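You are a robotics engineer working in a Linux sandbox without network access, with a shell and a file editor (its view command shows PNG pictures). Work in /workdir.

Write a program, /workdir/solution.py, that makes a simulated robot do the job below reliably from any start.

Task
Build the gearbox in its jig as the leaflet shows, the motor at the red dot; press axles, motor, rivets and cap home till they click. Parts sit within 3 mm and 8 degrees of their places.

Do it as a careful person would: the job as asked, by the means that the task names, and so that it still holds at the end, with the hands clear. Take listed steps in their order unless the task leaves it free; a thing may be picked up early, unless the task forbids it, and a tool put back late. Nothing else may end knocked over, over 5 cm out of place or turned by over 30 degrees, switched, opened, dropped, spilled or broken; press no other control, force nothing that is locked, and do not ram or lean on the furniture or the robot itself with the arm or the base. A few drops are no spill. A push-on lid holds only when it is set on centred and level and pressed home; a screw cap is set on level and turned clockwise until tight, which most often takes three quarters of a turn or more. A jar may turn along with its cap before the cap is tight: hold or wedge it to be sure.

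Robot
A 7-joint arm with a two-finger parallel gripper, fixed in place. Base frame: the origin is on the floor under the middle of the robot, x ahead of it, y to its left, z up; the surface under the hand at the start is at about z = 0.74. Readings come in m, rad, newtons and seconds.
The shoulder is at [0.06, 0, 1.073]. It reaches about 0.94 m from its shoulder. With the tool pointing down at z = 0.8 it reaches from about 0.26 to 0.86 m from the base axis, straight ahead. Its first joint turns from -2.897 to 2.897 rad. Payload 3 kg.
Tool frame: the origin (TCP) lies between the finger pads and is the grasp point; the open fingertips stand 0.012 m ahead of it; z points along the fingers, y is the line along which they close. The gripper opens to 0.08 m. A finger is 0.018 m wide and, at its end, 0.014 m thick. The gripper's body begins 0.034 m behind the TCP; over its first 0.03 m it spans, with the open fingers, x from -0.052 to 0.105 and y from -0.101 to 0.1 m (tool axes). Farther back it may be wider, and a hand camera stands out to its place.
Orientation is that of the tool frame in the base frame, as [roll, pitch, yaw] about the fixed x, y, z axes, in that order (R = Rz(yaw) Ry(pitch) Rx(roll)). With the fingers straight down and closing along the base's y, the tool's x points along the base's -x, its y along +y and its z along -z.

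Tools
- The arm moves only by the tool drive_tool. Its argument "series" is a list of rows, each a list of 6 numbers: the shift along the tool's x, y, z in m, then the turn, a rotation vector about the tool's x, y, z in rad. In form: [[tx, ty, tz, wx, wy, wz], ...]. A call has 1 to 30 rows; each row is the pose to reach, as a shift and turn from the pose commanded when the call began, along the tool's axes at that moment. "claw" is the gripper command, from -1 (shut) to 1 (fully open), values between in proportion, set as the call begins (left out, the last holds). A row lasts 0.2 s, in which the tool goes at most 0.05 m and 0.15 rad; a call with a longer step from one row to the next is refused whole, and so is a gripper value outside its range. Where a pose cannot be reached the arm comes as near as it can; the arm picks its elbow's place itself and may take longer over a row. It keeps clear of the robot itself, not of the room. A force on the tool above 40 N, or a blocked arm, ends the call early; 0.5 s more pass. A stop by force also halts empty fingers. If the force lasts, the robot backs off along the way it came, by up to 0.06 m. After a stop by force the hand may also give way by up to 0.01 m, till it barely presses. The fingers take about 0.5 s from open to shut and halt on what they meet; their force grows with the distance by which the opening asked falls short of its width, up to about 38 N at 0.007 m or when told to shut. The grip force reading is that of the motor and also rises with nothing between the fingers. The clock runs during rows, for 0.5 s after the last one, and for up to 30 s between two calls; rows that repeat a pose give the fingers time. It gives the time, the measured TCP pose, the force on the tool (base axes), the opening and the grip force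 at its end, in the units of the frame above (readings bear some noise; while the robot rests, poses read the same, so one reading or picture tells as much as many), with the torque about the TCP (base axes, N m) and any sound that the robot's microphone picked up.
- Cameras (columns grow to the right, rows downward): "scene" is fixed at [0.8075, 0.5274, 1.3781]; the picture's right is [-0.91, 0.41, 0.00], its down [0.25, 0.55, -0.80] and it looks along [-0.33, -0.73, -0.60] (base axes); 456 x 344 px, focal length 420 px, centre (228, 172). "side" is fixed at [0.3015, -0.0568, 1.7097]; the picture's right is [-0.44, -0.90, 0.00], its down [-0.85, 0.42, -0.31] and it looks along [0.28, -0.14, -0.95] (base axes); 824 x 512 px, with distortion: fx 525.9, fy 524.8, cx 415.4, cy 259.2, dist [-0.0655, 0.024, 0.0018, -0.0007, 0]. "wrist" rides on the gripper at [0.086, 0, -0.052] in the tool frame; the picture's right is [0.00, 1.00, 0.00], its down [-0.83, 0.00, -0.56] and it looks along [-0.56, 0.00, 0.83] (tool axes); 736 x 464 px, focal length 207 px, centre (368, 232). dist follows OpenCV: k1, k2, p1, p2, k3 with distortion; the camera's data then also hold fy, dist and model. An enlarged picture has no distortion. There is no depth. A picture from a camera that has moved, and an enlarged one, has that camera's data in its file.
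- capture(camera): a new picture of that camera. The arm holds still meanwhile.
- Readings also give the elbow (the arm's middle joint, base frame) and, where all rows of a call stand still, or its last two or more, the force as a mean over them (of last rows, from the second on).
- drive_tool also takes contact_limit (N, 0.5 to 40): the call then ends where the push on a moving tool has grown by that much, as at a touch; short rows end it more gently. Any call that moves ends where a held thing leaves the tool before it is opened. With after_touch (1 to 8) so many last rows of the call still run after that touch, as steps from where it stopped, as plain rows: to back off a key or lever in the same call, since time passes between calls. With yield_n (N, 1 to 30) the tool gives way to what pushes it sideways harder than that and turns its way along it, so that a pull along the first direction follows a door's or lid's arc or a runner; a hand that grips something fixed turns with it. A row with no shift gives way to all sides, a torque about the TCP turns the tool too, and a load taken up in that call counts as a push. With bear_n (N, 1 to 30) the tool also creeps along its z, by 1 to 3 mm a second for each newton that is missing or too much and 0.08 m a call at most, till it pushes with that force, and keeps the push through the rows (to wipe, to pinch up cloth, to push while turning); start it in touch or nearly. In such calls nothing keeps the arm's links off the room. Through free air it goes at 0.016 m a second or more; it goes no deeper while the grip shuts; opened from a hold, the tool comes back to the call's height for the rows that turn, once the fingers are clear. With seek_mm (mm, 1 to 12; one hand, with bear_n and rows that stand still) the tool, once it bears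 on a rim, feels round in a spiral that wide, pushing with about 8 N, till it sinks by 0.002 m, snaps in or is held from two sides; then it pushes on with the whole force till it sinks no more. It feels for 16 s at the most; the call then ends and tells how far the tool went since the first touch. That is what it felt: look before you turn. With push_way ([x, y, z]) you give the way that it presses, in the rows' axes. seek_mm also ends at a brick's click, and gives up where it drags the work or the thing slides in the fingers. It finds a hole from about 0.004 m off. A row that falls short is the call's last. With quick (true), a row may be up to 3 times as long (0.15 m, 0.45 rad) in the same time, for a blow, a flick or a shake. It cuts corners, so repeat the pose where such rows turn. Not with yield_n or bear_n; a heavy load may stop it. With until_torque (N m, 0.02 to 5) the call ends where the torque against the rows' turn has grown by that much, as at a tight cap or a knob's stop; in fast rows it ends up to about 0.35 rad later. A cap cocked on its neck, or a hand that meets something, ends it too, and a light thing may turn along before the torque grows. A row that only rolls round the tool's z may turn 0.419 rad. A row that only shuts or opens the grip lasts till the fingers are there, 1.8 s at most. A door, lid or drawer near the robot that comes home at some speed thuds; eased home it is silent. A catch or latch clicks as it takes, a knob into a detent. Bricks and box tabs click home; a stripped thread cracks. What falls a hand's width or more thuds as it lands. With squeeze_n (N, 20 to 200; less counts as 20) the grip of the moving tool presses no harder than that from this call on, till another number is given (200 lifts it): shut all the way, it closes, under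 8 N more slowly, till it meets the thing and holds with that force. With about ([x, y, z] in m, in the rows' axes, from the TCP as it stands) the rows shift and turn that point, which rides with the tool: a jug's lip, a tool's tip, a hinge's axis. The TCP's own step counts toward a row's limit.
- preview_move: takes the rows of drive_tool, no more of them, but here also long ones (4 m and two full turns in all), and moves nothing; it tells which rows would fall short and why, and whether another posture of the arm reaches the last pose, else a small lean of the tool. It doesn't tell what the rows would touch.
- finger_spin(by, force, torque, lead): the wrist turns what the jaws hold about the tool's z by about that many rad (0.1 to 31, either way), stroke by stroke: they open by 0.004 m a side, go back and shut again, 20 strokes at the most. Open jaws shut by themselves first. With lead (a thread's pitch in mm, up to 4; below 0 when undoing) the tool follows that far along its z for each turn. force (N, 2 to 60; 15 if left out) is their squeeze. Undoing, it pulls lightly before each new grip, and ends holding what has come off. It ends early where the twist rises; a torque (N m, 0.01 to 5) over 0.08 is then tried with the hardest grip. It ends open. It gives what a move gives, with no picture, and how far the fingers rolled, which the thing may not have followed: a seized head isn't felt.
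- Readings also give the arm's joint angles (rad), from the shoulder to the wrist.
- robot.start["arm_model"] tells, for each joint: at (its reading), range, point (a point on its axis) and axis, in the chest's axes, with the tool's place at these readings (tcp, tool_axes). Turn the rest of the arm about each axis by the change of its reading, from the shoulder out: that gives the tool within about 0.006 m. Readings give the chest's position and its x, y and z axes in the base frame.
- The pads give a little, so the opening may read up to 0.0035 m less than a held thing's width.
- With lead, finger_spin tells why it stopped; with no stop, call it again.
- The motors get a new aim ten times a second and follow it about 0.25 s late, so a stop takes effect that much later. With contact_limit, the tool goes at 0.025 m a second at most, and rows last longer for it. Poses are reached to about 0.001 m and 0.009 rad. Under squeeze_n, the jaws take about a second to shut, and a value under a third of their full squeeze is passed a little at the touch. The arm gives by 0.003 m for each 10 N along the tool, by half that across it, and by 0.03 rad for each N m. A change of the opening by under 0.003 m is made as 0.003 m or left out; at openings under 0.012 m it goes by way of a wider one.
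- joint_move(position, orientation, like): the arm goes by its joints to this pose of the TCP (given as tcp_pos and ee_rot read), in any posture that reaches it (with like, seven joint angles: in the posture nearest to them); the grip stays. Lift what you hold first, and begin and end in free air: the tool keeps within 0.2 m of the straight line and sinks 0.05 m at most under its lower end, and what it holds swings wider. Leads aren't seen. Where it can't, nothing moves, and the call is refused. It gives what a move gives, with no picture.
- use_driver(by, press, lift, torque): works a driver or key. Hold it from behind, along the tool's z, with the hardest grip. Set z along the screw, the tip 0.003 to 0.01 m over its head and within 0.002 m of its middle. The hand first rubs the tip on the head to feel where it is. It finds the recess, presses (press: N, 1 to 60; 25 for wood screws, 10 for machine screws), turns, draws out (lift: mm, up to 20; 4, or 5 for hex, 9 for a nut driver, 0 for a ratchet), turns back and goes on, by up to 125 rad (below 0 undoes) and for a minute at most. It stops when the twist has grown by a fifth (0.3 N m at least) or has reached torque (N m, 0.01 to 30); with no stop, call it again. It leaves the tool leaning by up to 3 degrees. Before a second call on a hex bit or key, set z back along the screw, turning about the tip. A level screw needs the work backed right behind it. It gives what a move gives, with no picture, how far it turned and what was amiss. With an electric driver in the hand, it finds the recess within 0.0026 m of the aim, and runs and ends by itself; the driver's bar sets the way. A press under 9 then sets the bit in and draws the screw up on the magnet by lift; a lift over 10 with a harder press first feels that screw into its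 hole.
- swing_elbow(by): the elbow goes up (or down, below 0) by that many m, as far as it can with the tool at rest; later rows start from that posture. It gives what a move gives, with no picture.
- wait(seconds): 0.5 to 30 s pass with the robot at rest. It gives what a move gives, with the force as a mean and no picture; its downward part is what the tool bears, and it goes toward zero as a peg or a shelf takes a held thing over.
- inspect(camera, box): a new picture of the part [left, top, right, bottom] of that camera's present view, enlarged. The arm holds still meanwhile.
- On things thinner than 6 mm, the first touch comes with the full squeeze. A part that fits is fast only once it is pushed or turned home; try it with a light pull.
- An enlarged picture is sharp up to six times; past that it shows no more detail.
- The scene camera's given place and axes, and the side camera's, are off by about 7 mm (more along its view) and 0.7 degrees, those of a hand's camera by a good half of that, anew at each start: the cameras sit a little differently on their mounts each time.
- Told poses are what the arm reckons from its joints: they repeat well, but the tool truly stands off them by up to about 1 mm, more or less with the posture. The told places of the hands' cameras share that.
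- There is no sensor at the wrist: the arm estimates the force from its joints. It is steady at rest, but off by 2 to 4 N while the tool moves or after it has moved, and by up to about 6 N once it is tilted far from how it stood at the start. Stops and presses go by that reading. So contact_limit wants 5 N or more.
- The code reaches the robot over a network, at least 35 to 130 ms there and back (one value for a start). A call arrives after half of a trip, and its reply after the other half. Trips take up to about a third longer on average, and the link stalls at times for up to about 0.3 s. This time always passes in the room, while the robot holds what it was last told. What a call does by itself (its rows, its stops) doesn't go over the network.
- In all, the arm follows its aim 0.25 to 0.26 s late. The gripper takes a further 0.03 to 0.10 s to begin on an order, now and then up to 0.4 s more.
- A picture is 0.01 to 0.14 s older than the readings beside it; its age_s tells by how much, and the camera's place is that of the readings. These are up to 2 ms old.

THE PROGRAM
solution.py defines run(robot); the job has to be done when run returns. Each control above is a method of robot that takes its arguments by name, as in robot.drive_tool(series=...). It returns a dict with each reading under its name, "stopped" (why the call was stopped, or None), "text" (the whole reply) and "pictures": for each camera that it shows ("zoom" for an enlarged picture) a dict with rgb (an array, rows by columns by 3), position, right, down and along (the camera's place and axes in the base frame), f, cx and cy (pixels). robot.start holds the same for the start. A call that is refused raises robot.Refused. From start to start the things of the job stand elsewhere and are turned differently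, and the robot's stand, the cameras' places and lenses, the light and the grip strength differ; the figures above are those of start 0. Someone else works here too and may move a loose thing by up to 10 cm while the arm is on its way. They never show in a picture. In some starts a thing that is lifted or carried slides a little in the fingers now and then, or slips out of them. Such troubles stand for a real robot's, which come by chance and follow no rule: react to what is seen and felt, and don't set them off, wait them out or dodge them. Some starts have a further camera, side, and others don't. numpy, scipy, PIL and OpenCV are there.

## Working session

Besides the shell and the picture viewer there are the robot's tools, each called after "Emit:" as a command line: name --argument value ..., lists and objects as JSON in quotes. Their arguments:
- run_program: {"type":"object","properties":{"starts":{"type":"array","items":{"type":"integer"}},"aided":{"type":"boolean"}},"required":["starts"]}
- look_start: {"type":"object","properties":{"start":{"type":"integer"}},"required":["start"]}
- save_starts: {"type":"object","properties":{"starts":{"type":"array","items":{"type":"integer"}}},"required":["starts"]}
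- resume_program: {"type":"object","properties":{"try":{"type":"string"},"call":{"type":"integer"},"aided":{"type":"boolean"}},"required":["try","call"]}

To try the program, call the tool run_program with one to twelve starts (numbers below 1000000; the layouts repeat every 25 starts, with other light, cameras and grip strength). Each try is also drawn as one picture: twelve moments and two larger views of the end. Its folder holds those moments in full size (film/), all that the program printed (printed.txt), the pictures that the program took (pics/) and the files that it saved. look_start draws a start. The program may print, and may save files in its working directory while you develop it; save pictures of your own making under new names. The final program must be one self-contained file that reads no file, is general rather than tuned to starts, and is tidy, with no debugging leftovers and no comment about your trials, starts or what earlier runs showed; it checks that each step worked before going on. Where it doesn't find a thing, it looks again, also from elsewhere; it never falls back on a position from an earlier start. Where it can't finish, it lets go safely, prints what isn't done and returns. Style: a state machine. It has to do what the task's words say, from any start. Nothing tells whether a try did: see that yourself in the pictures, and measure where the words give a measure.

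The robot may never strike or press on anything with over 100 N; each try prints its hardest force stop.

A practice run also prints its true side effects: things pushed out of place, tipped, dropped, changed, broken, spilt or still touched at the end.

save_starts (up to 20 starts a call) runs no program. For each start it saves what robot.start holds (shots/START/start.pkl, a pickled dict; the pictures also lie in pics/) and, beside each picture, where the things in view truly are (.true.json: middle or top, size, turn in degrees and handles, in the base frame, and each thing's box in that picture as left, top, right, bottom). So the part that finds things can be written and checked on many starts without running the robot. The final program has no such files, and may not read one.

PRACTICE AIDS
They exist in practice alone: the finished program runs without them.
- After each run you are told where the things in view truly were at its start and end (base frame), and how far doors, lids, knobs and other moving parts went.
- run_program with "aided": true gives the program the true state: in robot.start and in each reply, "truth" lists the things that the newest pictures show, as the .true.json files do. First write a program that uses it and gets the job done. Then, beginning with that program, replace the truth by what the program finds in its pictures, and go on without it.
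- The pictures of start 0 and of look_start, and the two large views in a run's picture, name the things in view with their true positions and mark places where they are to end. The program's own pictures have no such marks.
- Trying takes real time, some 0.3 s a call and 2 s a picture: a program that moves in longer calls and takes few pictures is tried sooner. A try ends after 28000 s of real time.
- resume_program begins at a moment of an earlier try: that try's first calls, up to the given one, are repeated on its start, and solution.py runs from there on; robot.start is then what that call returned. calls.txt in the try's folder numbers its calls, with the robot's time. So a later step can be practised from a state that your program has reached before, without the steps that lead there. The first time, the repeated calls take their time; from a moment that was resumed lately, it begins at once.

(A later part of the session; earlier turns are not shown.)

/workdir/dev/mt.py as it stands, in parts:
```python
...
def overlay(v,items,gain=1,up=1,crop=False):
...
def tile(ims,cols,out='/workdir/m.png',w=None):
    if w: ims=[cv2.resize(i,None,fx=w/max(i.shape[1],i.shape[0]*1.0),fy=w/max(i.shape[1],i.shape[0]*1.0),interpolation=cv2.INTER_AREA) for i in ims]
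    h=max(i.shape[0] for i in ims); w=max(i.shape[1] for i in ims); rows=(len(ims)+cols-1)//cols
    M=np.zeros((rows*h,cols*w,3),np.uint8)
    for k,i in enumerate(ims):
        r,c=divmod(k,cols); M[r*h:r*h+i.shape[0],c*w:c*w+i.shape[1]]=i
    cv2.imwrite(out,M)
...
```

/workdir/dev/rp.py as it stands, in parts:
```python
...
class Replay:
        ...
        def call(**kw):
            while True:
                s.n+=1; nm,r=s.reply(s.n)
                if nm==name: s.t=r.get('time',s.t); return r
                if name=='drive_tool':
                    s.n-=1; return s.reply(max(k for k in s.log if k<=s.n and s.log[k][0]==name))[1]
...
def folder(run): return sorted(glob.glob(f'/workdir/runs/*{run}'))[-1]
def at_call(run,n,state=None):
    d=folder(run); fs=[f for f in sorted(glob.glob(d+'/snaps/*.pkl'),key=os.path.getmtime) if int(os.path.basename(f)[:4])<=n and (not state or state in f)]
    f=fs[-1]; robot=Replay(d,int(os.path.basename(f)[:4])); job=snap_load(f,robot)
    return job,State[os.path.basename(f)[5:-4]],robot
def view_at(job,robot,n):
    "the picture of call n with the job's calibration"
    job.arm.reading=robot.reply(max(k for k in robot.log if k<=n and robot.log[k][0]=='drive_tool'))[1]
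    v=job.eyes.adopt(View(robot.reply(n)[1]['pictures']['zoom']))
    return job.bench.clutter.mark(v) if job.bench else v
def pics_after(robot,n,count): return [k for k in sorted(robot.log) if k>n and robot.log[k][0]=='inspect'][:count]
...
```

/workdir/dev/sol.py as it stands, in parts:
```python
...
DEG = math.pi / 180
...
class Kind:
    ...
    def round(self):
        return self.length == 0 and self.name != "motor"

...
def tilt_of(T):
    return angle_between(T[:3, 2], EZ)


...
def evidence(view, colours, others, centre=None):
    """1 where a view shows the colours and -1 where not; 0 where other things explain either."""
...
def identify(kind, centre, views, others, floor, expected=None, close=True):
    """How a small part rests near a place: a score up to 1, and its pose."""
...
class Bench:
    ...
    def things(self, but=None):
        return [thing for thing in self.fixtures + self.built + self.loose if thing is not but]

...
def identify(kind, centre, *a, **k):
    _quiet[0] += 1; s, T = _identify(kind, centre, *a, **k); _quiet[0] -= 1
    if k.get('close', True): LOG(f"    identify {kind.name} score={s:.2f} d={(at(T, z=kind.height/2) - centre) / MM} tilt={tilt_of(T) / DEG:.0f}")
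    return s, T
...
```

Emit:
run_program --starts '[0]'

```text
start 0: the program ran to its end; ended at 644 s after 279 calls; force stops 0; side effects: none; picture: runs/015_start0/film.png
truly, at the start (base frame, m): grey gear case middle [0.498, -0.107, 0.757], turned 71.0 degrees; white gear middle [0.76, -0.104, 0.758], turned -89.0 degrees; white gear middle [0.761, -0.154, 0.758], turned -89.0 degrees; white gear middle [0.762, -0.204, 0.758], turned -89.0 degrees; orange output gear middle [0.688, -0.258, 0.762], turned -163.0 degrees; long red sleeve middle [0.619, -0.008, 0.756], turned -57.0 degrees; middle yellow sleeve middle [0.729, -0.353, 0.752], turned -143.0 degrees; short blue sleeve middle [0.755, -0.36, 0.75], turned -95.0 degrees; blue top plate middle [0.569, -0.345, 0.75], turned -91.0 degrees; black feed roller middle [0.693, -0.087, 0.752], turned -121.0 degrees; small motor middle [0.643, -0.067, 0.751], turned 91.0 degrees; black push rivet middle [0.493, -0.217, 0.745], turned -80.0 degrees; black push rivet middle [0.812, -0.291, 0.745], turned -42.0 degrees; black push rivet middle [0.586, -0.424, 0.745], turned -89.0 degrees; black push rivet middle [0.407, -0.381, 0.745], turned -155.0 degrees; green shaft cap middle [0.643, -0.383, 0.75], turned -6.0 degrees
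truly, at the end (base frame, m): grey gear case middle [0.62, 0.048, 0.765], turned -90.0 degrees; white gear middle [0.76, -0.104, 0.758], turned -89.0 degrees; white gear middle [0.761, -0.154, 0.758], turned -89.0 degrees; white gear middle [0.762, -0.204, 0.758], turned -89.0 degrees; orange output gear middle [0.688, -0.258, 0.762], turned -163.0 degrees; long red sleeve middle [0.455, 0.23, 0.748], turned 17.0 degrees; middle yellow sleeve middle [0.729, -0.353, 0.752], turned -143.0 degrees; short blue sleeve middle [0.755, -0.36, 0.75], turned -95.0 degrees; blue top plate middle [0.569, -0.345, 0.75], turned -91.0 degrees; black feed roller middle [0.693, -0.087, 0.752], turned -121.0 degrees; steel axle middle [0.648, -0.177, 0.762], turned -89.0 degrees; steel axle middle [0.649, -0.213, 0.762], turned -89.0 degrees; small motor middle [0.643, -0.067, 0.751], turned 91.0 degrees; black push rivet middle [0.493, -0.217, 0.745], turned -80.0 degrees; black push rivet middle [0.812, -0.291, 0.745], turned -42.0 degrees; black push rivet middle [0.586, -0.424, 0.745], turned -89.0 degrees
Not built in: axle, axle, axle, axle, white gear, white gear, white gear, output gear, motor, red sleeve, yellow sleeve, blue sleeve, plate, rivet, rivet, rivet, rivet, roller, cap
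built 1 cpu 229 {'SEARCH': 7, 'LOCATE': 23, 'PICK': 16, 'PRESS': 0}
```

```bash
cd /workdir && head -70 runs/015_start0/trace.txt | cut -c1-260
```

```text
[0] SURVEY->CHOOSE  axle[-126  -58   22]; axle[-90 -58  22]; axle[-54 -58  22]; axle[-18 -58  22]; case[-126 -207   17]; plate[ 113 -140   11]; output gear[ 27 -18  20]; white gear[-75  55  18]; white gear[-25  55  19]; white gear[-125   55   19]; motor[-143  
    fit board met=0.72 d=[-1.94  0.67  0.18] r=[-0.    0.   -0.97]
    fit jig met=0.81 d=[-0.33  0.98 -0.06] r=[ 0.   -0.   -0.94]
    fit jig met=0.72 d=[-0.14  0.02  0.07] r=[ 0.   -0.01  0.03]
    fit jig met=0.80 d=[-0.32  0.94 -0.07] r=[ 0.   -0.   -0.95]
    fit jig met=0.71 d=[-0.15  0.05  0.07] r=[ 0.   -0.01  0.04]
    fit case met=0.78 d=[ 0.79  1.06 -0.58] r=[ 0.   0.  -0.2]
    fit case met=0.67 d=[-0.03  0.15  0.43] r=[0.09 0.15 0.  ]
    fit case met=0.66 d=[ 0.78  1.17 -0.68] r=[ 0.    0.   -0.17]
    fit case met=0.58 d=[-0.06  0.01  0.56] r=[ 0.11  0.21 -0.01]
    fit plate met=0.92 d=[-0.6  -1.1   0.59] r=[-0.    0.   -1.66]
    fit plate met=0.79 d=[-0.1   0.03 -0.05] r=[-0.12  0.35 -0.05]
    fit plate met=0.79 d=[-0.61 -0.99  0.74] r=[-0.   0.  -1.7]
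    fit plate met=0.68 d=[-0.09 -0.06 -0.09] r=[-0.11  0.39 -0.02]
[22] CHOOSE->LOCATE red sleeve b=[-222.77  -84.01   16.51] t0 q3=-0.31 cpu=0.0 t=27
[22] LOCATE->PLAN red sleeve b=[-222.89  -83.62   16.58] t6 q3=-0.16 cpu=0.5 t=46
    identify red sleeve score=0.60 d=[0.39 0.13 0.07] tilt=6
[26] PLAN->PICK red sleeve b=[-222.89  -83.62   16.58] t6 goal=upright cost=3.1 w=9.0 rough=False tilt 4->2 lift=0.5 mid=[-0.55  0.    9.75] q3=-0.16 cpu=0.4 t=46
[26] PICK->CARRY red sleeve b=[-222.89  -83.62   16.58] t6 gap=8.8 q3=-0.14 cpu=0.1 t=56
    fit red sleeve met=0.56 d=[ 0.13 -0.35  0.15] r=[-0.34 -0.01 -0.39]
[32] CARRY->INSERT red sleeve b=[-465.71 -244.25   19.36] t0 q3=0.07 cpu=0.0 t=60
[33] INSERT->RELEASE red sleeve b=[-465.71 -244.25   19.36] t0 q3=0.06 cpu=0.0 t=62
[35] RELEASE->CHOOSE red sleeve b=[-465.72 -244.85    8.66] t0 q3=0.09 cpu=0.0 t=65
[37] CHOOSE->LOCATE case b=[-126.2  -207.23   16.85] t0 q3=0.09 cpu=0.0 t=65
[37] LOCATE->PLAN case b=[-125.9  -207.48   17.04] t0 q3=-0.35 cpu=0.5 t=72
    fit case met=0.82 d=[-0.1  -0.42 -0.4 ] r=[-0.15 -0.41  0.03]
    fit case met=0.72 d=[-0.15  0.12  0.6 ] r=[0.18 0.4  0.02]
[41] PLAN->PICK case b=[-125.9  -207.48   17.04] t0 goal=seat cost=0.2 w=54.0 rough=False tilt 0->0 lift=0.0 mid=[-0.99  0.   -2.48] q3=-0.35 cpu=3.6 t=72
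[41] PICK->CARRY case b=[-125.9  -207.48   17.04] t0 gap=53.4 q3=-0.10 cpu=0.2 t=89
    fit case met=0.76 d=[ 0.11  1.14 -0.39] r=[-0.2  -0.21 -0.02]
[47] CARRY->INSERT case b=[-279.17  -82.08   40.76] t0 seat[ 1.92 15.46  0.22] q3=-0.44 cpu=0.2 t=95
    fit jig met=0.82 d=[-1.38 -0.38  0.24] r=[-0.1  -0.18  0.07]
    fit case met=0.69 d=[0.03 0.37 0.69] r=[-0.04 -0.14 -0.11]
[51] INSERT->RELEASE case b=[-279.17  -82.08   40.76] t0 seat[ 1.92 15.46  0.22] q3=-0.41 cpu=0.0 t=100
[53] RELEASE->CHECK case b=[-278.96  -83.65   25.25] t0 seat[ 0.4  -0.05  0.13] q3=-0.48 cpu=0.0 t=103
[55] CHECK->CHOOSE case b=[-279.08  -84.23   25.  ] t0 q3=-0.48 cpu=0.1 t=103
    fit case met=0.77 d=[-0.3  0.4 -0.3] r=[ 0.15 -0.03 -0.14]
[56] CHOOSE->LOCATE axle b=[-126.  -58.   22.] t0 q3=-0.48 cpu=0.0 t=103
[56] LOCATE->SEARCH axle b=[-126.  -58.   22.] t0 q3=-0.30 cpu=0.5 t=109
    identify axle score=0.22 d=[-0.1   0.01  1.14] tilt=0
[60] SEARCH->CHOOSE axle b=[-126.  -58.   22.] t0 axle[-90 -58  22]; axle[-54 -58  22]; axle[-18 -58  22]; plate[ 113 -139   11]; output gear[ 27 -18  21]; white gear[-75  55  18]; white gear[-25  55  18]; white gear[-125   54   20]; motor[-166  -62   10]; rol
    fit plate met=0.91 d=[-0.25 -1.22  0.49] r=[-0.    0.   -1.61]
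    fit plate met=0.79 d=[-0.17  0.01 -0.12] r=[-0.16  0.58 -0.05]
    fit plate met=0.73 d=[-0.19 -1.05  0.61] r=[-0.    0.   -1.65]
    fit plate met=0.63 d=[-0.21 -0.12 -0.15] r=[-0.14  0.53 -0.02]
[78] CHOOSE->LOCATE axle b=[-90. -58.  22.] t0 q3=-0.32 cpu=0.0 t=132
[78] LOCATE->SEARCH axle b=[-90. -58.  22.] t0 q3=-0.26 cpu=0.5 t=158
    identify axle score=0.21 d=[-1.43 -0.2   1.06] tilt=0
[82] SEARCH->CHOOSE axle b=[-90. -58.  22.] t0 axle[-54 -58  22]; axle[-18 -58  22]; axle[-83  83   7]; plate[ 113 -140   11]; output gear[ 27 -18  21]; white gear[-125   55   19]; white gear[-25  54  20]; white gear[-75  55  18]; motor[-143  -13   14]; roller
    fit plate met=0.95 d=[-0.66 -0.58  1.14] r=[-0.    0.   -1.64]
    fit plate met=0.86 d=[ 0.16 -0.19 -0.46] r=[-0.07  0.05 -0.06]
    fit plate met=0.78 d=[-0.84 -0.37  1.48] r=[-0.    0.   -1.64]
    fit plate met=0.71 d=[ 0.33 -0.36 -0.67] r=[ 0.    0.09 -0.05]
[100] CHOOSE->LOCATE axle b=[-163.09  -64.56   14.01] t90 q3=0.05 cpu=0.0 t=182
[100] LOCATE->SEARCH axle b=[-163.09  -64.56   14.01] t90 q3=0.01 cpu=0.6 t=206
    identify axle score=0.36 d=[-6.24 -4.36  8.61] tilt=73
[104] SEARCH->CHOOSE axle b=[-163.09  -64.56   14.01] t90 axle[-54 -58  22]; axle[-18 -58  22]; axle[-83  83   7]; plate[ 113 -140   11]; output gear[ 27 -20  22]; white gear[-24  55  18]; white gear[-125   55   19]; white gear[-75  56  18]; motor[-164  -61   
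    fit plate met=0.92 d=[-0.99 -1.27  0.99] r=[ 0.    0.   -1.71]
    fit plate met=0.81 d=[ 0.05 -0.08 -0.44] r=[0.08 0.42 0.  ]
    fit plate met=0.76 d=[-1.06 -1.15  1.3 ] r=[ 0.    0.   -1.72]
    fit plate met=0.67 d=[ 0.12 -0.17 -0.59] r=[0.17 0.32 0.02]
[122] CHOOSE->LOCATE axle b=[-54. -58.  22.] t0 q3=-0.06 cpu=0.0 t=231
[122] LOCATE->SEARCH axle b=[-54. -58.  22.] t0 q3=0.02 cpu=0.5 t=256
    identify axle score=0.23 d=[-0.48  1.36  1.08] tilt=0
[126] SEARCH->CHOOSE axle b=[-54. -58.  22.] t0 axle[-18 -58  22]; axle[-83  83   7]; axle[ 134 -115   15]; plate[ 113 -139   11]; output gear[ 27 -18  21]; white gear[-25  55  18]; white gear[-75  55  18]; white gear[-125   55   19]; motor[-166  -62   10]; ro
    fit plate met=0.91 d=[-0.27 -1.24  0.44] r=[-0.    0.   -1.61]
    fit plate met=0.79 d=[-0.19  0.03 -0.02] r=[-0.19  0.41 -0.08]
    fit plate met=0.73 d=[-0.23 -1.04  0.65] r=[-0.    0.   -1.66]
    fit plate met=0.63 d=[-0.22 -0.1  -0.1 ] r=[-0.16  0.34 -0.05]
[144] CHOOSE->LOCATE axle b=[-83.38  83.36   7.08] t90 q3=-0.04 cpu=0.0 t=280
```

```bash
cd /workdir/dev && cat > v1.py <<'EOF'
"v1.py run call [call...]: the two close-up views of LOCATE states with the fitted part"
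from rp import *
ims=[]
for n in map(int,sys.argv[2:]):
    job,st,robot=at_call(sys.argv[1],n,'LOCATE'); p=job.part; vs=[view_at(job,robot,k) for k in pics_after(robot,robot.n,2)]
    if p.kind.length: sc,T=0,p.pose
    else: sc,T=identify(p.kind,p.middle,vs,job.bench.things(p),job.bench.floor,p.pose)
    print(n,p.kind.name,round(sc,2),round(tilt_of(T)/DEG))
    for v in vs:
        g=150/np.percentile(v.rgb,90); ims.append(overlay(v,[(p.kind.shape,T)],gain=g))
    e=evidence(v,p.kind.shape.colours[0],job.bench.things(p),p.middle); ims.append(np.dstack([np.uint8(e*127+127)]*3))
tile(ims,3,w=620)
EOF
python v1.py 015_start0 22 56 78 122; python - <<'EOF'
from rp import *
r=Replay(folder('015_start0'),0)
for n in list(range(22,27))+list(range(41,44))+list(range(78,83)):
    name,kw,rep=r.log[n]; print(n,name,len(kw.get('series',[])),rep.get('time'),rep.get('tcp_pos'),rep.get('joint angles'))
EOF
```

```text
22 inspect 0 None None None
23 drive_tool 10 44.1 [0.63, -0.0532, 0.8365] [0.106, 0.449, -0.194, 2.136, 0.15, 0.569, -0.185]
24 inspect 0 None None None
25 drive_tool 7 46.2 [0.6311, 0.0367, 0.8363] [0.234, 0.447, -0.164, 2.136, 0.127, 0.567, -0.012]
26 inspect 0 None None None
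41 inspect 0 None None None
42 drive_tool 16 79.6 [0.4976, -0.1088, 0.7998] [-0.108, 0.304, -0.115, 2.543, 0.113, 0.302, -1.562]
43 inspect 0 None None None
78 inspect 0 None None None
79 drive_tool 18 155.4 [0.6023, -0.1402, 0.8417] [0.033, 0.419, -0.276, 2.178, 0.202, 0.569, 1.414]
80 inspect 0 None None None
81 drive_tool 7 157.5 [0.6899, -0.1612, 0.8418] [-0.012, 0.628, -0.257, 1.813, 0.223, 0.731, 1.415]
82 inspect 0 None None None[ WARN:0@0.287] global loadsave.cpp:275 findDecoder imread_('/workdir/runs/015_start0/pics/024_zoom.png'): can't open/read file: check file path/integrity
Traceback (most recent call last):
  File "/workdir/dev/v1.py", line 5, in <module>
    job,st,robot=at_call(sys.argv[1],n,'LOCATE'); p=job.part; vs=[view_at(job,robot,k) for k in pics_after(robot,robot.n,2)]
                                                                  ~~~~~~~^^^^^^^^^^^^^
  File "/workdir/dev/rp.py", line 30, in view_at
    v=job.eyes.adopt(View(robot.reply(n)[1]['pictures']['zoom']))
                          ~~~~~~~~~~~^^^
  File "/workdir/dev/rp.py", line 12, in reply
    if r.get('pictures'): r['pictures']={c:{**p,'rgb':cv2.imread(f'{s.d}/pics/{n:03d}_{c}.png')[:,:,::-1].copy()} for c,p in r['pictures'].items()}
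                                                      ~~~~~~~~~~~~~~~~~~~~~~~~~~~~~~~~~~~~~~~~~^^^^^^^^^^
TypeError: 'NoneType' object is not subscriptable
```

View /workdir/m.png

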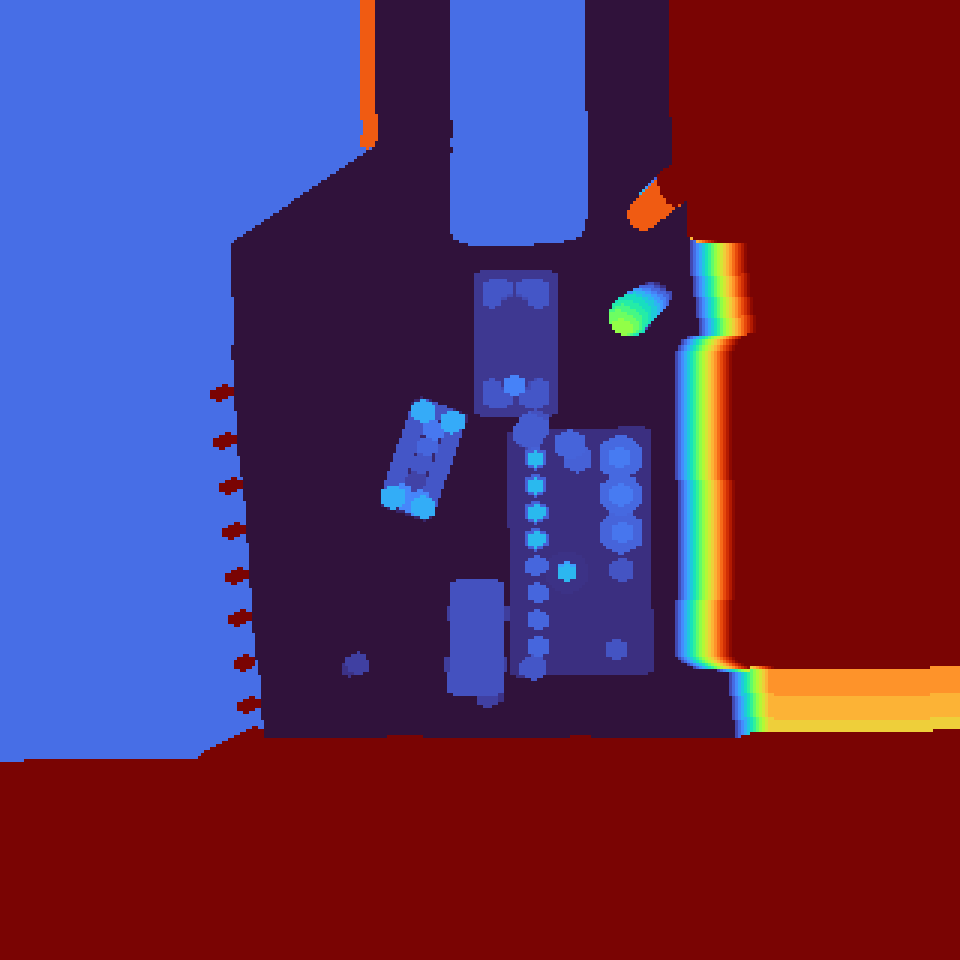

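```bash
cd /workdir && ls -la && wc -l src/* dev/*.py
```

```text
total 2396
drwxr-xr-x  8 agent agent    4096 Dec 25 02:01 .
drwxr-xr-x 22 root  root     4096 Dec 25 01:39 ..
-rw-r--r--  1 agent agent     598 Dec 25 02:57 build.py
drwxr-xr-x  3 agent agent    4096 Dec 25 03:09 dev
-rw-r--r--  1 agent agent   68542 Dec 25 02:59 m.png
-rw-r--r--  1 agent agent 2235863 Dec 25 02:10 m2.png
-rw-r--r--  1 agent agent     580 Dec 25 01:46 mont.py
drwxr-xr-x  2 agent agent    4096 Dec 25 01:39 pics
drwxr-xr-x 18 agent agent    4096 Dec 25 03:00 runs
drwxr-xr-x 27 agent agent    4096 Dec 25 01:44 shots
-rw-r--r--  1 agent agent   97106 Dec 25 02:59 solution.py
drwxr-xr-x  2 agent agent    4096 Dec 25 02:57 src
drwxr-xr-x  3 agent agent    4096 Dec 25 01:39 start0
-rw-r--r--  1 agent agent     666 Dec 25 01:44 summ.py
    96 src/a_head.py
   128 src/b_shape.py
   143 src/c_models.py
   188 src/d_view.py
   168 src/e_arm.py
   242 src/f_plan.py
   103 src/g_eyes.py
   278 src/h_find.py
   181 src/i_bench.py
   420 src/j_job.py
    51 dev/dl.py
    21 dev/e1.py
    34 dev/e2.py
     7 dev/ed.py
    88 dev/harness.py
    71 dev/mt.py
    13 dev/off.py
    34 dev/rp.py
  2035 dev/sol.py
    19 dev/t10.py
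     4 dev/t11.py
    13 dev/t12.py
    29 dev/t13.py
    29 dev/t14.py
    22 dev/t15.py
    14 dev/t16.py
     8 dev/t2.py
     6 dev/t3.py
    17 dev/t4.py
    13 dev/t5.py
     8 dev/t6.py
     3 dev/t7.py
    45 dev/t8.py
    16 dev/t9.py
    11 dev/t_ik.py
    27 dev/t_motor.py
    11 dev/truth.py
    12 dev/v1.py
    31 dev/x1.py
  4639 total
```

```bash
cd /workdir && cat src/a_head.py src/b_shape.py src/c_models.py
```

```text
"""Builds the note feed gearbox in its jig, in the order of the leaflet."""
import itertools
import math
from collections import Counter
from dataclasses import dataclass, replace
from enum import Enum, auto
from functools import cached_property

import cv2
import numpy as np
from scipy import fft, ndimage
from scipy.spatial.transform import Rotation

MM = 1e-3
DEG = math.pi / 180
EX, EY, EZ = np.eye(3)


# ---------------------------------------------------------------- poses

def unit(v):
    v = np.asarray(v, float)
    return v / (np.linalg.norm(v, axis=-1, keepdims=True) + 1e-12)


def rot(vec):
    return cv2.Rodrigues(np.asarray(vec, float))[0]


def rotvec(R):
    return Rotation.from_matrix(R[:3, :3]).as_rotvec()


def pose(p=(0, 0, 0), R=None):
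    T = np.eye(4)
    T[:3, 3] = p
    if R is not None:
        T[:3, :3] = R
    return T


def flat_pose(x, y, z, yaw):
    return pose((x, y, z), rot(EZ * yaw))


def inv(T):
    return pose(-T[:3, :3].T @ T[:3, 3], T[:3, :3].T)


def apply(T, points):
    return np.asarray(points, float) @ T[:3, :3].T + T[:3, 3]


def at(T, x=0.0, y=0.0, z=0.0):
    """The place of a point that is given in mm in the frame T."""
    return apply(T, np.array([x, y, z]) * MM)


def moved(T, shift):
    return pose(T[:3, 3] + shift, T[:3, :3])


def nudged(T, step):
    """T shifted by step[:3] and turned by step[3:] about its origin, in the parent's axes."""
    return pose(T[:3, 3] + step[:3], rot(step[3:]) @ T[:3, :3])


def heading(T):
    return math.atan2(T[1, 0], T[0, 0])


def wrap(angle):
    return (angle + math.pi) % (2 * math.pi) - math.pi


def direction(angle):
    return np.array([math.cos(angle), math.sin(angle), 0.0])


def angle_between(a, b):
    return math.acos(np.clip(np.dot(unit(a), unit(b)), -1, 1))


def frame_along(z, x=None):
    """Axes whose z is given and whose x lies as near to the given one as it can."""
    z = unit(z)
    if x is None or np.linalg.norm(np.cross(z, unit(x))) < 1e-3:
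        x = EX if abs(z[0]) < 0.8 else EY
    y = unit(np.cross(z, x))
    return np.column_stack([np.cross(y, z), y, z])


def distance(a, b):
    return float(np.linalg.norm(np.asarray(a) - np.asarray(b)))


# ---------------------------------------------------------------- solids

def circle(count):
    angles = np.arange(count) * 2 * math.pi / count
    return np.column_stack([np.cos(angles), np.sin(angles), 0 * angles])


class Shape:
    """A rigid body made of upright cones and prisms. Sizes are given in mm and kept in m."""

    def __init__(self, spacing=1.5, *colours):
        self.spacing = spacing * MM
        self.brush = colours
        self.colours = []
        self.cones = []
        self.prisms = []
        self.outlines = []
        self.blocks = []
        self.points = np.zeros((0, 3))
        self.tangents = np.zeros((0, 3))

    def paint(self, *colours):
        """Sets the colours in which the next blocks may show."""
        self.brush = colours
        return self

    def _block(self, corners):
        self.blocks.append(np.array(corners) * MM)
        self.colours.append(self.brush)

    def _add(self, points, tangents):
        self.points = np.vstack([self.points, points])
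        self.tangents = np.vstack([self.tangents, tangents])
        return self

    def ring(self, r, z, x=0.0, y=0.0):
        radial = circle(max(12, int(2 * math.pi * r * MM / self.spacing)))
        return self._add((radial * r + (x, y, z)) * MM, np.cross(EZ, radial))

    def line(self, a, b):
        a, b = np.array(a) * MM, np.array(b) * MM
        n = max(1, int(distance(a, b) / self.spacing))
        t = (np.arange(n)[:, None] + 0.5) / n
        return self._add(a + t * (b - a), np.tile(unit(b - a), (n, 1)))

    def cone(self, r, z0, z1, x=0.0, y=0.0, r1=None, rims=(True, True), outline=True):
        r1 = r if r1 is None else r1
        self.cones.append(np.array([x, y, r, r1, z0, z1]) * MM)
        if outline:
            self.outlines.append((*self.cones[-1], 1.0))
        self._block(np.vstack([circle(20) * r + (x, y, z0), circle(20) * r1 + (x, y, z1)]))
        for drawn, radius, z in zip(rims, (r, r1), (z0, z1)):
            if drawn:
                self.ring(radius, z, x, y)
        return self

    def prism(self, corners, z0, z1, rims=(True, True), uprights=None):
        """Corners run counter-clockwise; uprights lists those whose upright edge shows."""
        corners = np.array(corners, float)
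        following = np.roll(corners, -1, axis=0)
        normals = unit(np.column_stack([following[:, 1] - corners[:, 1], corners[:, 0] - following[:, 0]]))
        normals = np.vstack([np.column_stack([normals, 0 * normals[:, 0]]), -EZ, EZ])
        offsets = np.r_[(normals[:-2, :2] * corners).sum(1), -z0, z1] * MM
        self.prisms.append((normals, offsets))
        self._block([(*corner, z) for z in (z0, z1) for corner in corners])
        for i, (a, b) in enumerate(zip(corners, following)):
            for drawn, z in zip(rims, (z0, z1)):
                if drawn:
                    self.line((*a, z), (*b, z))
            if uprights is None or i in uprights:
                self.line((*a, z0), (*a, z1))
        return self

    def box(self, xs, ys, zs, **options):
        (x0, x1), (y0, y1) = sorted(xs), sorted(ys)
        return self.prism([(x0, y0), (x1, y0), (x1, y1), (x0, y1)], *zs, **options)

    def barrel(self, r, half, z0, z1, rims=(True, True)):
        """A cylinder with two flats, at x = half and x = -half."""
        angles = np.linspace(-1, 1, 9) * math.asin(half / r)
        side = np.column_stack([-np.sin(angles), np.cos(angles)]) * r
        self.outlines.append((0.0, 0.0, r * MM, r * MM, z0 * MM, z1 * MM, half / r))
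        return self.prism(np.vstack([side, -side]), z0, z1, rims, uprights=(0, 8, 9, 17))

    @cached_property
    def corners(self):
        return np.vstack(self.blocks)

    def edges(self, eye):
        """Points and tangents of all edges, with the cones' outlines as seen from eye."""
        points, tangents = [self.points], [self.tangents]
        for x, y, r0, r1, z0, z1, widest in self.outlines:
            away = math.hypot(eye[0] - x, eye[1] - y)
            cosine = (r0 + (r1 - r0) * (eye[2] - z0) / (z1 - z0)) / max(away, 1e-9)
            if abs(cosine) > 0.97:
                continue
            n = max(1, int((z1 - z0) / self.spacing))
            t = (np.arange(n)[:, None] + 0.5) / n
            for side in (-1, 1):
                radial = direction(math.atan2(eye[1] - y, eye[0] - x) + side * math.acos(cosine))
                a, b = radial * r0 + (x, y, z0), radial * r1 + (x, y, z1)
                if abs(radial[0]) <= widest:
                    points.append(a + t * (b - a))
                    tangents.append(np.tile(unit(b - a), (n, 1)))
        return np.vstack(points), np.vstack(tangents)

    def hides(self, points, eye, grow=-0.15 * MM):
        """Which of the points this body hides from eye."""
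        ray = eye - points
        hidden = np.zeros(len(points), bool)
        rise = np.where(np.abs(ray[:, 2]) < 1e-9, 1e-9, ray[:, 2])
        for x, y, r0, r1, z0, z1 in self.cones:
            ta, tb = (z0 - grow - points[:, 2]) / rise, (z1 + grow - points[:, 2]) / rise
            lo, hi = np.maximum(np.minimum(ta, tb), 0), np.minimum(np.maximum(ta, tb), 1)
            start = points[:, :2] - (x, y)
            nearest = -(start * ray[:, :2]).sum(1) / ((ray[:, :2] ** 2).sum(1) + 1e-12)
            t = np.clip(nearest, lo, np.maximum(lo, hi))
            radius = r0 + (r1 - r0) * np.clip((points[:, 2] + t * rise - z0) / (z1 - z0), 0, 1)
            hidden |= (lo < hi) & (np.linalg.norm(start + t[:, None] * ray[:, :2], axis=1) < radius + grow)
        for normals, offsets in self.prisms:
            speed = ray @ normals.T
            speed[np.abs(speed) < 1e-12] = 1e-12
            t = (offsets + grow - points @ normals.T) / speed
            lo = np.where(speed < 0, t, 0).max(1).clip(0)
            hidden |= lo < np.where(speed > 0, t, 1).min(1).clip(None, 1)
        return hidden


# ---------------------------------------------------------------- the kit (sizes in mm)

AXLE_X = (-30, -6, 18, 42)
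BOSS_TOPS = (10, 14, 18, 22)
POSTS = ((-60.5, -21), (-60.5, 21), (60.5, -21), (60.5, 21))
MOTOR_X = -52
AXLE_CUPS = [(-126 + 36 * i, -58) for i in range(4)]
RIVET_CUPS = [(18 + 36 * i, -58) for i in range(4)]
GEAR_PEGS = [(-125 + 50 * i, 55) for i in range(4)]
MOTOR_RING = (-125, -2)
RED_DOT = (-82.7, 0, 8)
LEAFLET_LEAN = 28 * DEG
SIDES = (-1, 1)
TOP_ONLY = (False, True)


def board_shape():
    shape = Shape(2.0, "beige").box((-155, 155), (-85, 85), (0, 6))
    for place in AXLE_CUPS:
        shape.cone(5.5, 6, 17, *place).ring(2.36, 17, *place)
    for place in RIVET_CUPS:
        shape.cone(4.4, 6, 18, *place).ring(2.4, 18, *place)
    for place in GEAR_PEGS:
        shape.cone(5.8, 6, 14, *place)
    return shape.paint("beige", "dark").cone(9.4, 6, 17, *MOTOR_RING).ring(6.4, 17, *MOTOR_RING)


def jig_shape():
    shape = Shape(2.0, "pale").box((-87.5, 87.5), (-45.5, 45.5), (0, 8))
    shape.paint("red").cone(4, 7, 8, RED_DOT[0], rims=TOP_ONLY, outline=False).paint("dark", "pale")
    for x, y in itertools.product(SIDES, SIDES):
        for chamfer, zs, rims in ((0, (8, 12), (True, False)), (2, (12, 14), TOP_ONLY)):
            shape.box((54.4 * x, 75.4 * x), ((27.4 + chamfer) * y, 34.4 * y), zs, rims=rims)
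            shape.box(((68.4 + chamfer) * x, 75.4 * x), (13.4 * y, 34.4 * y), zs, rims=rims)
    return shape


def case_shape():
    shape = Shape(1.5, "dark").box((-68, 68), (-27, 27), (0, 4))
    shape.box((65.2, 68), (-16, 16), (4, 14), rims=TOP_ONLY)
    shape.box((-64.7, -61), (-10.3, 10.3), (4, 25), rims=TOP_ONLY, uprights=())
    for side in SIDES:
        shape.box((-55, 55), (24.2 * side, 27 * side), (4, 14), rims=TOP_ONLY)
        shape.box((-61, -48), (10.3 * side, 13 * side), (4, 25), rims=TOP_ONLY)
    for place in POSTS:
        shape.cone(5.5, 4, 34, *place).ring(3.1, 34, *place)
    for x, top in zip(AXLE_X, BOSS_TOPS):
        shape.cone(4.1, 4, top, x).ring(2.45, top, x)
    return shape


def plate_shape():
    shape = Shape(1.5, "sky").box((-68, 68), (-27, 27), (0, 3)).ring(11.63, 3, MOTOR_X).ring(4.76, 3, AXLE_X[3])
    for place in POSTS:
        shape.ring(2.36, 3, *place)
    for x in AXLE_X[:3]:
        shape.ring(2.03, 3, x)
    return shape


def rest_shape():
    shape = Shape(1.5, "beige").box((-48, 48), (-8, 8), (0, 9))
    for side in SIDES:
        shape.box((30.5 * side, 38.5 * side), (-32, 32), (0, 9))
    return shape


def wheel_shape(colour):
    return Shape(0.8, colour).cone(16.75, 0, 3, outline=False).cone(19, 0, 3, outline=False)


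def motor_shape():
    shape = Shape(0.7, "pale", "dark").barrel(10.1, 7.2, 7, 26.7).barrel(10.1, 7.2, 26.7, 31.7, rims=TOP_ONLY)
    return shape.cone(3, 31.7, 33.5).paint("brass", "yellow").cone(4.6, 0, 6.5, rims=(False, False), outline=False)


@dataclass(eq=False)
class Kind:
    """A sort of thing. Its z points up in the gearbox, from its underside."""
    name: str
    shape: Shape
    height: float = 0.0
    width: float = 0.0      # between the pads
    band: tuple = ()        # the stretch of z that the pads may hold
    length: float = 0.0     # of the flat sides that the pads hold; 0 for a small part
    shelf: float = 0.0      # the top of a wheel that the fingers must stay above
    flips: bool = False     # alike at both ends

    @property
    def round(self):
        return self.length == 0 and self.name != "motor"

    @cached_property
    def radius(self):
        """Of the ball about its middle that holds it, in m."""
        return float(np.linalg.norm(self.shape.corners - EZ * self.height / 2 * MM, axis=1).max())


@dataclass(eq=False)
class Thing:
    kind: Kind
    pose: np.ndarray

    @property
    def middle(self):
        return at(self.pose, z=self.kind.height / 2)

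    @property
    def solid(self):
        return self.kind.shape, self.pose

    @property
    def blocks(self):
        return [apply(self.pose, block) for block in self.kind.shape.blocks]

    def hides(self, points, eye):
        return self.kind.shape.hides(apply(inv(self.pose), points), apply(inv(self.pose), eye))


def sleeve(colour, height):
    shape = Shape(0.5, colour).cone(4.5, 0, height).ring(1.7, 0).ring(1.7, height)
    return Kind(colour + " sleeve", shape, height, 9, (0, height), flips=True)


BOARD, JIG, REST = Kind("board", board_shape()), Kind("jig", jig_shape()), Kind("plate rest", rest_shape())
CASE = Kind("case", case_shape(), 34, 54, (1, 14), length=110)
POST = Kind("post", Shape().cone(5.5, 25, 34), 34, 11, (25, 34), shelf=25)
PLATE = Kind("plate", plate_shape(), 3, 54, (0, 3), length=136)
AXLE = Kind("axle", Shape(0.6, "pale").cone(1.5, 0.7, 31.3).ring(0.8, 32).ring(0.8, 0), 32, 3, (1, 31), flips=True)
GEAR = Kind("white gear", wheel_shape("pale").cone(4.75, 3, 7.5, outline=False).ring(7, 7.5).ring(1.7, 7.5),
            7.5, 10.5, (3, 7.5), shelf=3)
OUTPUT = Kind("output gear", wheel_shape("orange").cone(3.9, 3, 27).cone(2.5, 27, 33), 33, 7.8, (3, 27), shelf=3)
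MOTOR = Kind("motor", motor_shape(), 32, 20, (8, 31.5))
SLEEVES = [sleeve("red", 16), sleeve("yellow", 12), sleeve("blue", 8)]
RIVET = Kind("rivet", Shape(0.5, "dark").cone(1.8, 0.6, 9).cone(4.75, 9, 15.4), 16, 9.5, (9, 16))
ROLLER = Kind("roller", Shape(0.8, "dark").cone(10.9, 0, 12).ring(4.6, 0).ring(4.6, 12), 12, 21, (0, 12), flips=True)
CAP = Kind("cap", Shape(0.6, "green").cone(7, 0, 8).cone(7, 8, 9, r1=6, rims=TOP_ONLY).ring(2.7, 0), 9, 14, (0, 8.5))

# A finger, with x outward from its pad and y toward its tip: what it hides, and the edges that show best.
FINGER = Shape().box((0, 14.5), (-6.5, 11.5), (-9, 9)).prism([(8, -6), (12, -40), (28, -40), (28, -20), (15, -5)], -11, 11)
PALM = Shape().box((-53, 22), (-104, 104), (-100, -34))
```

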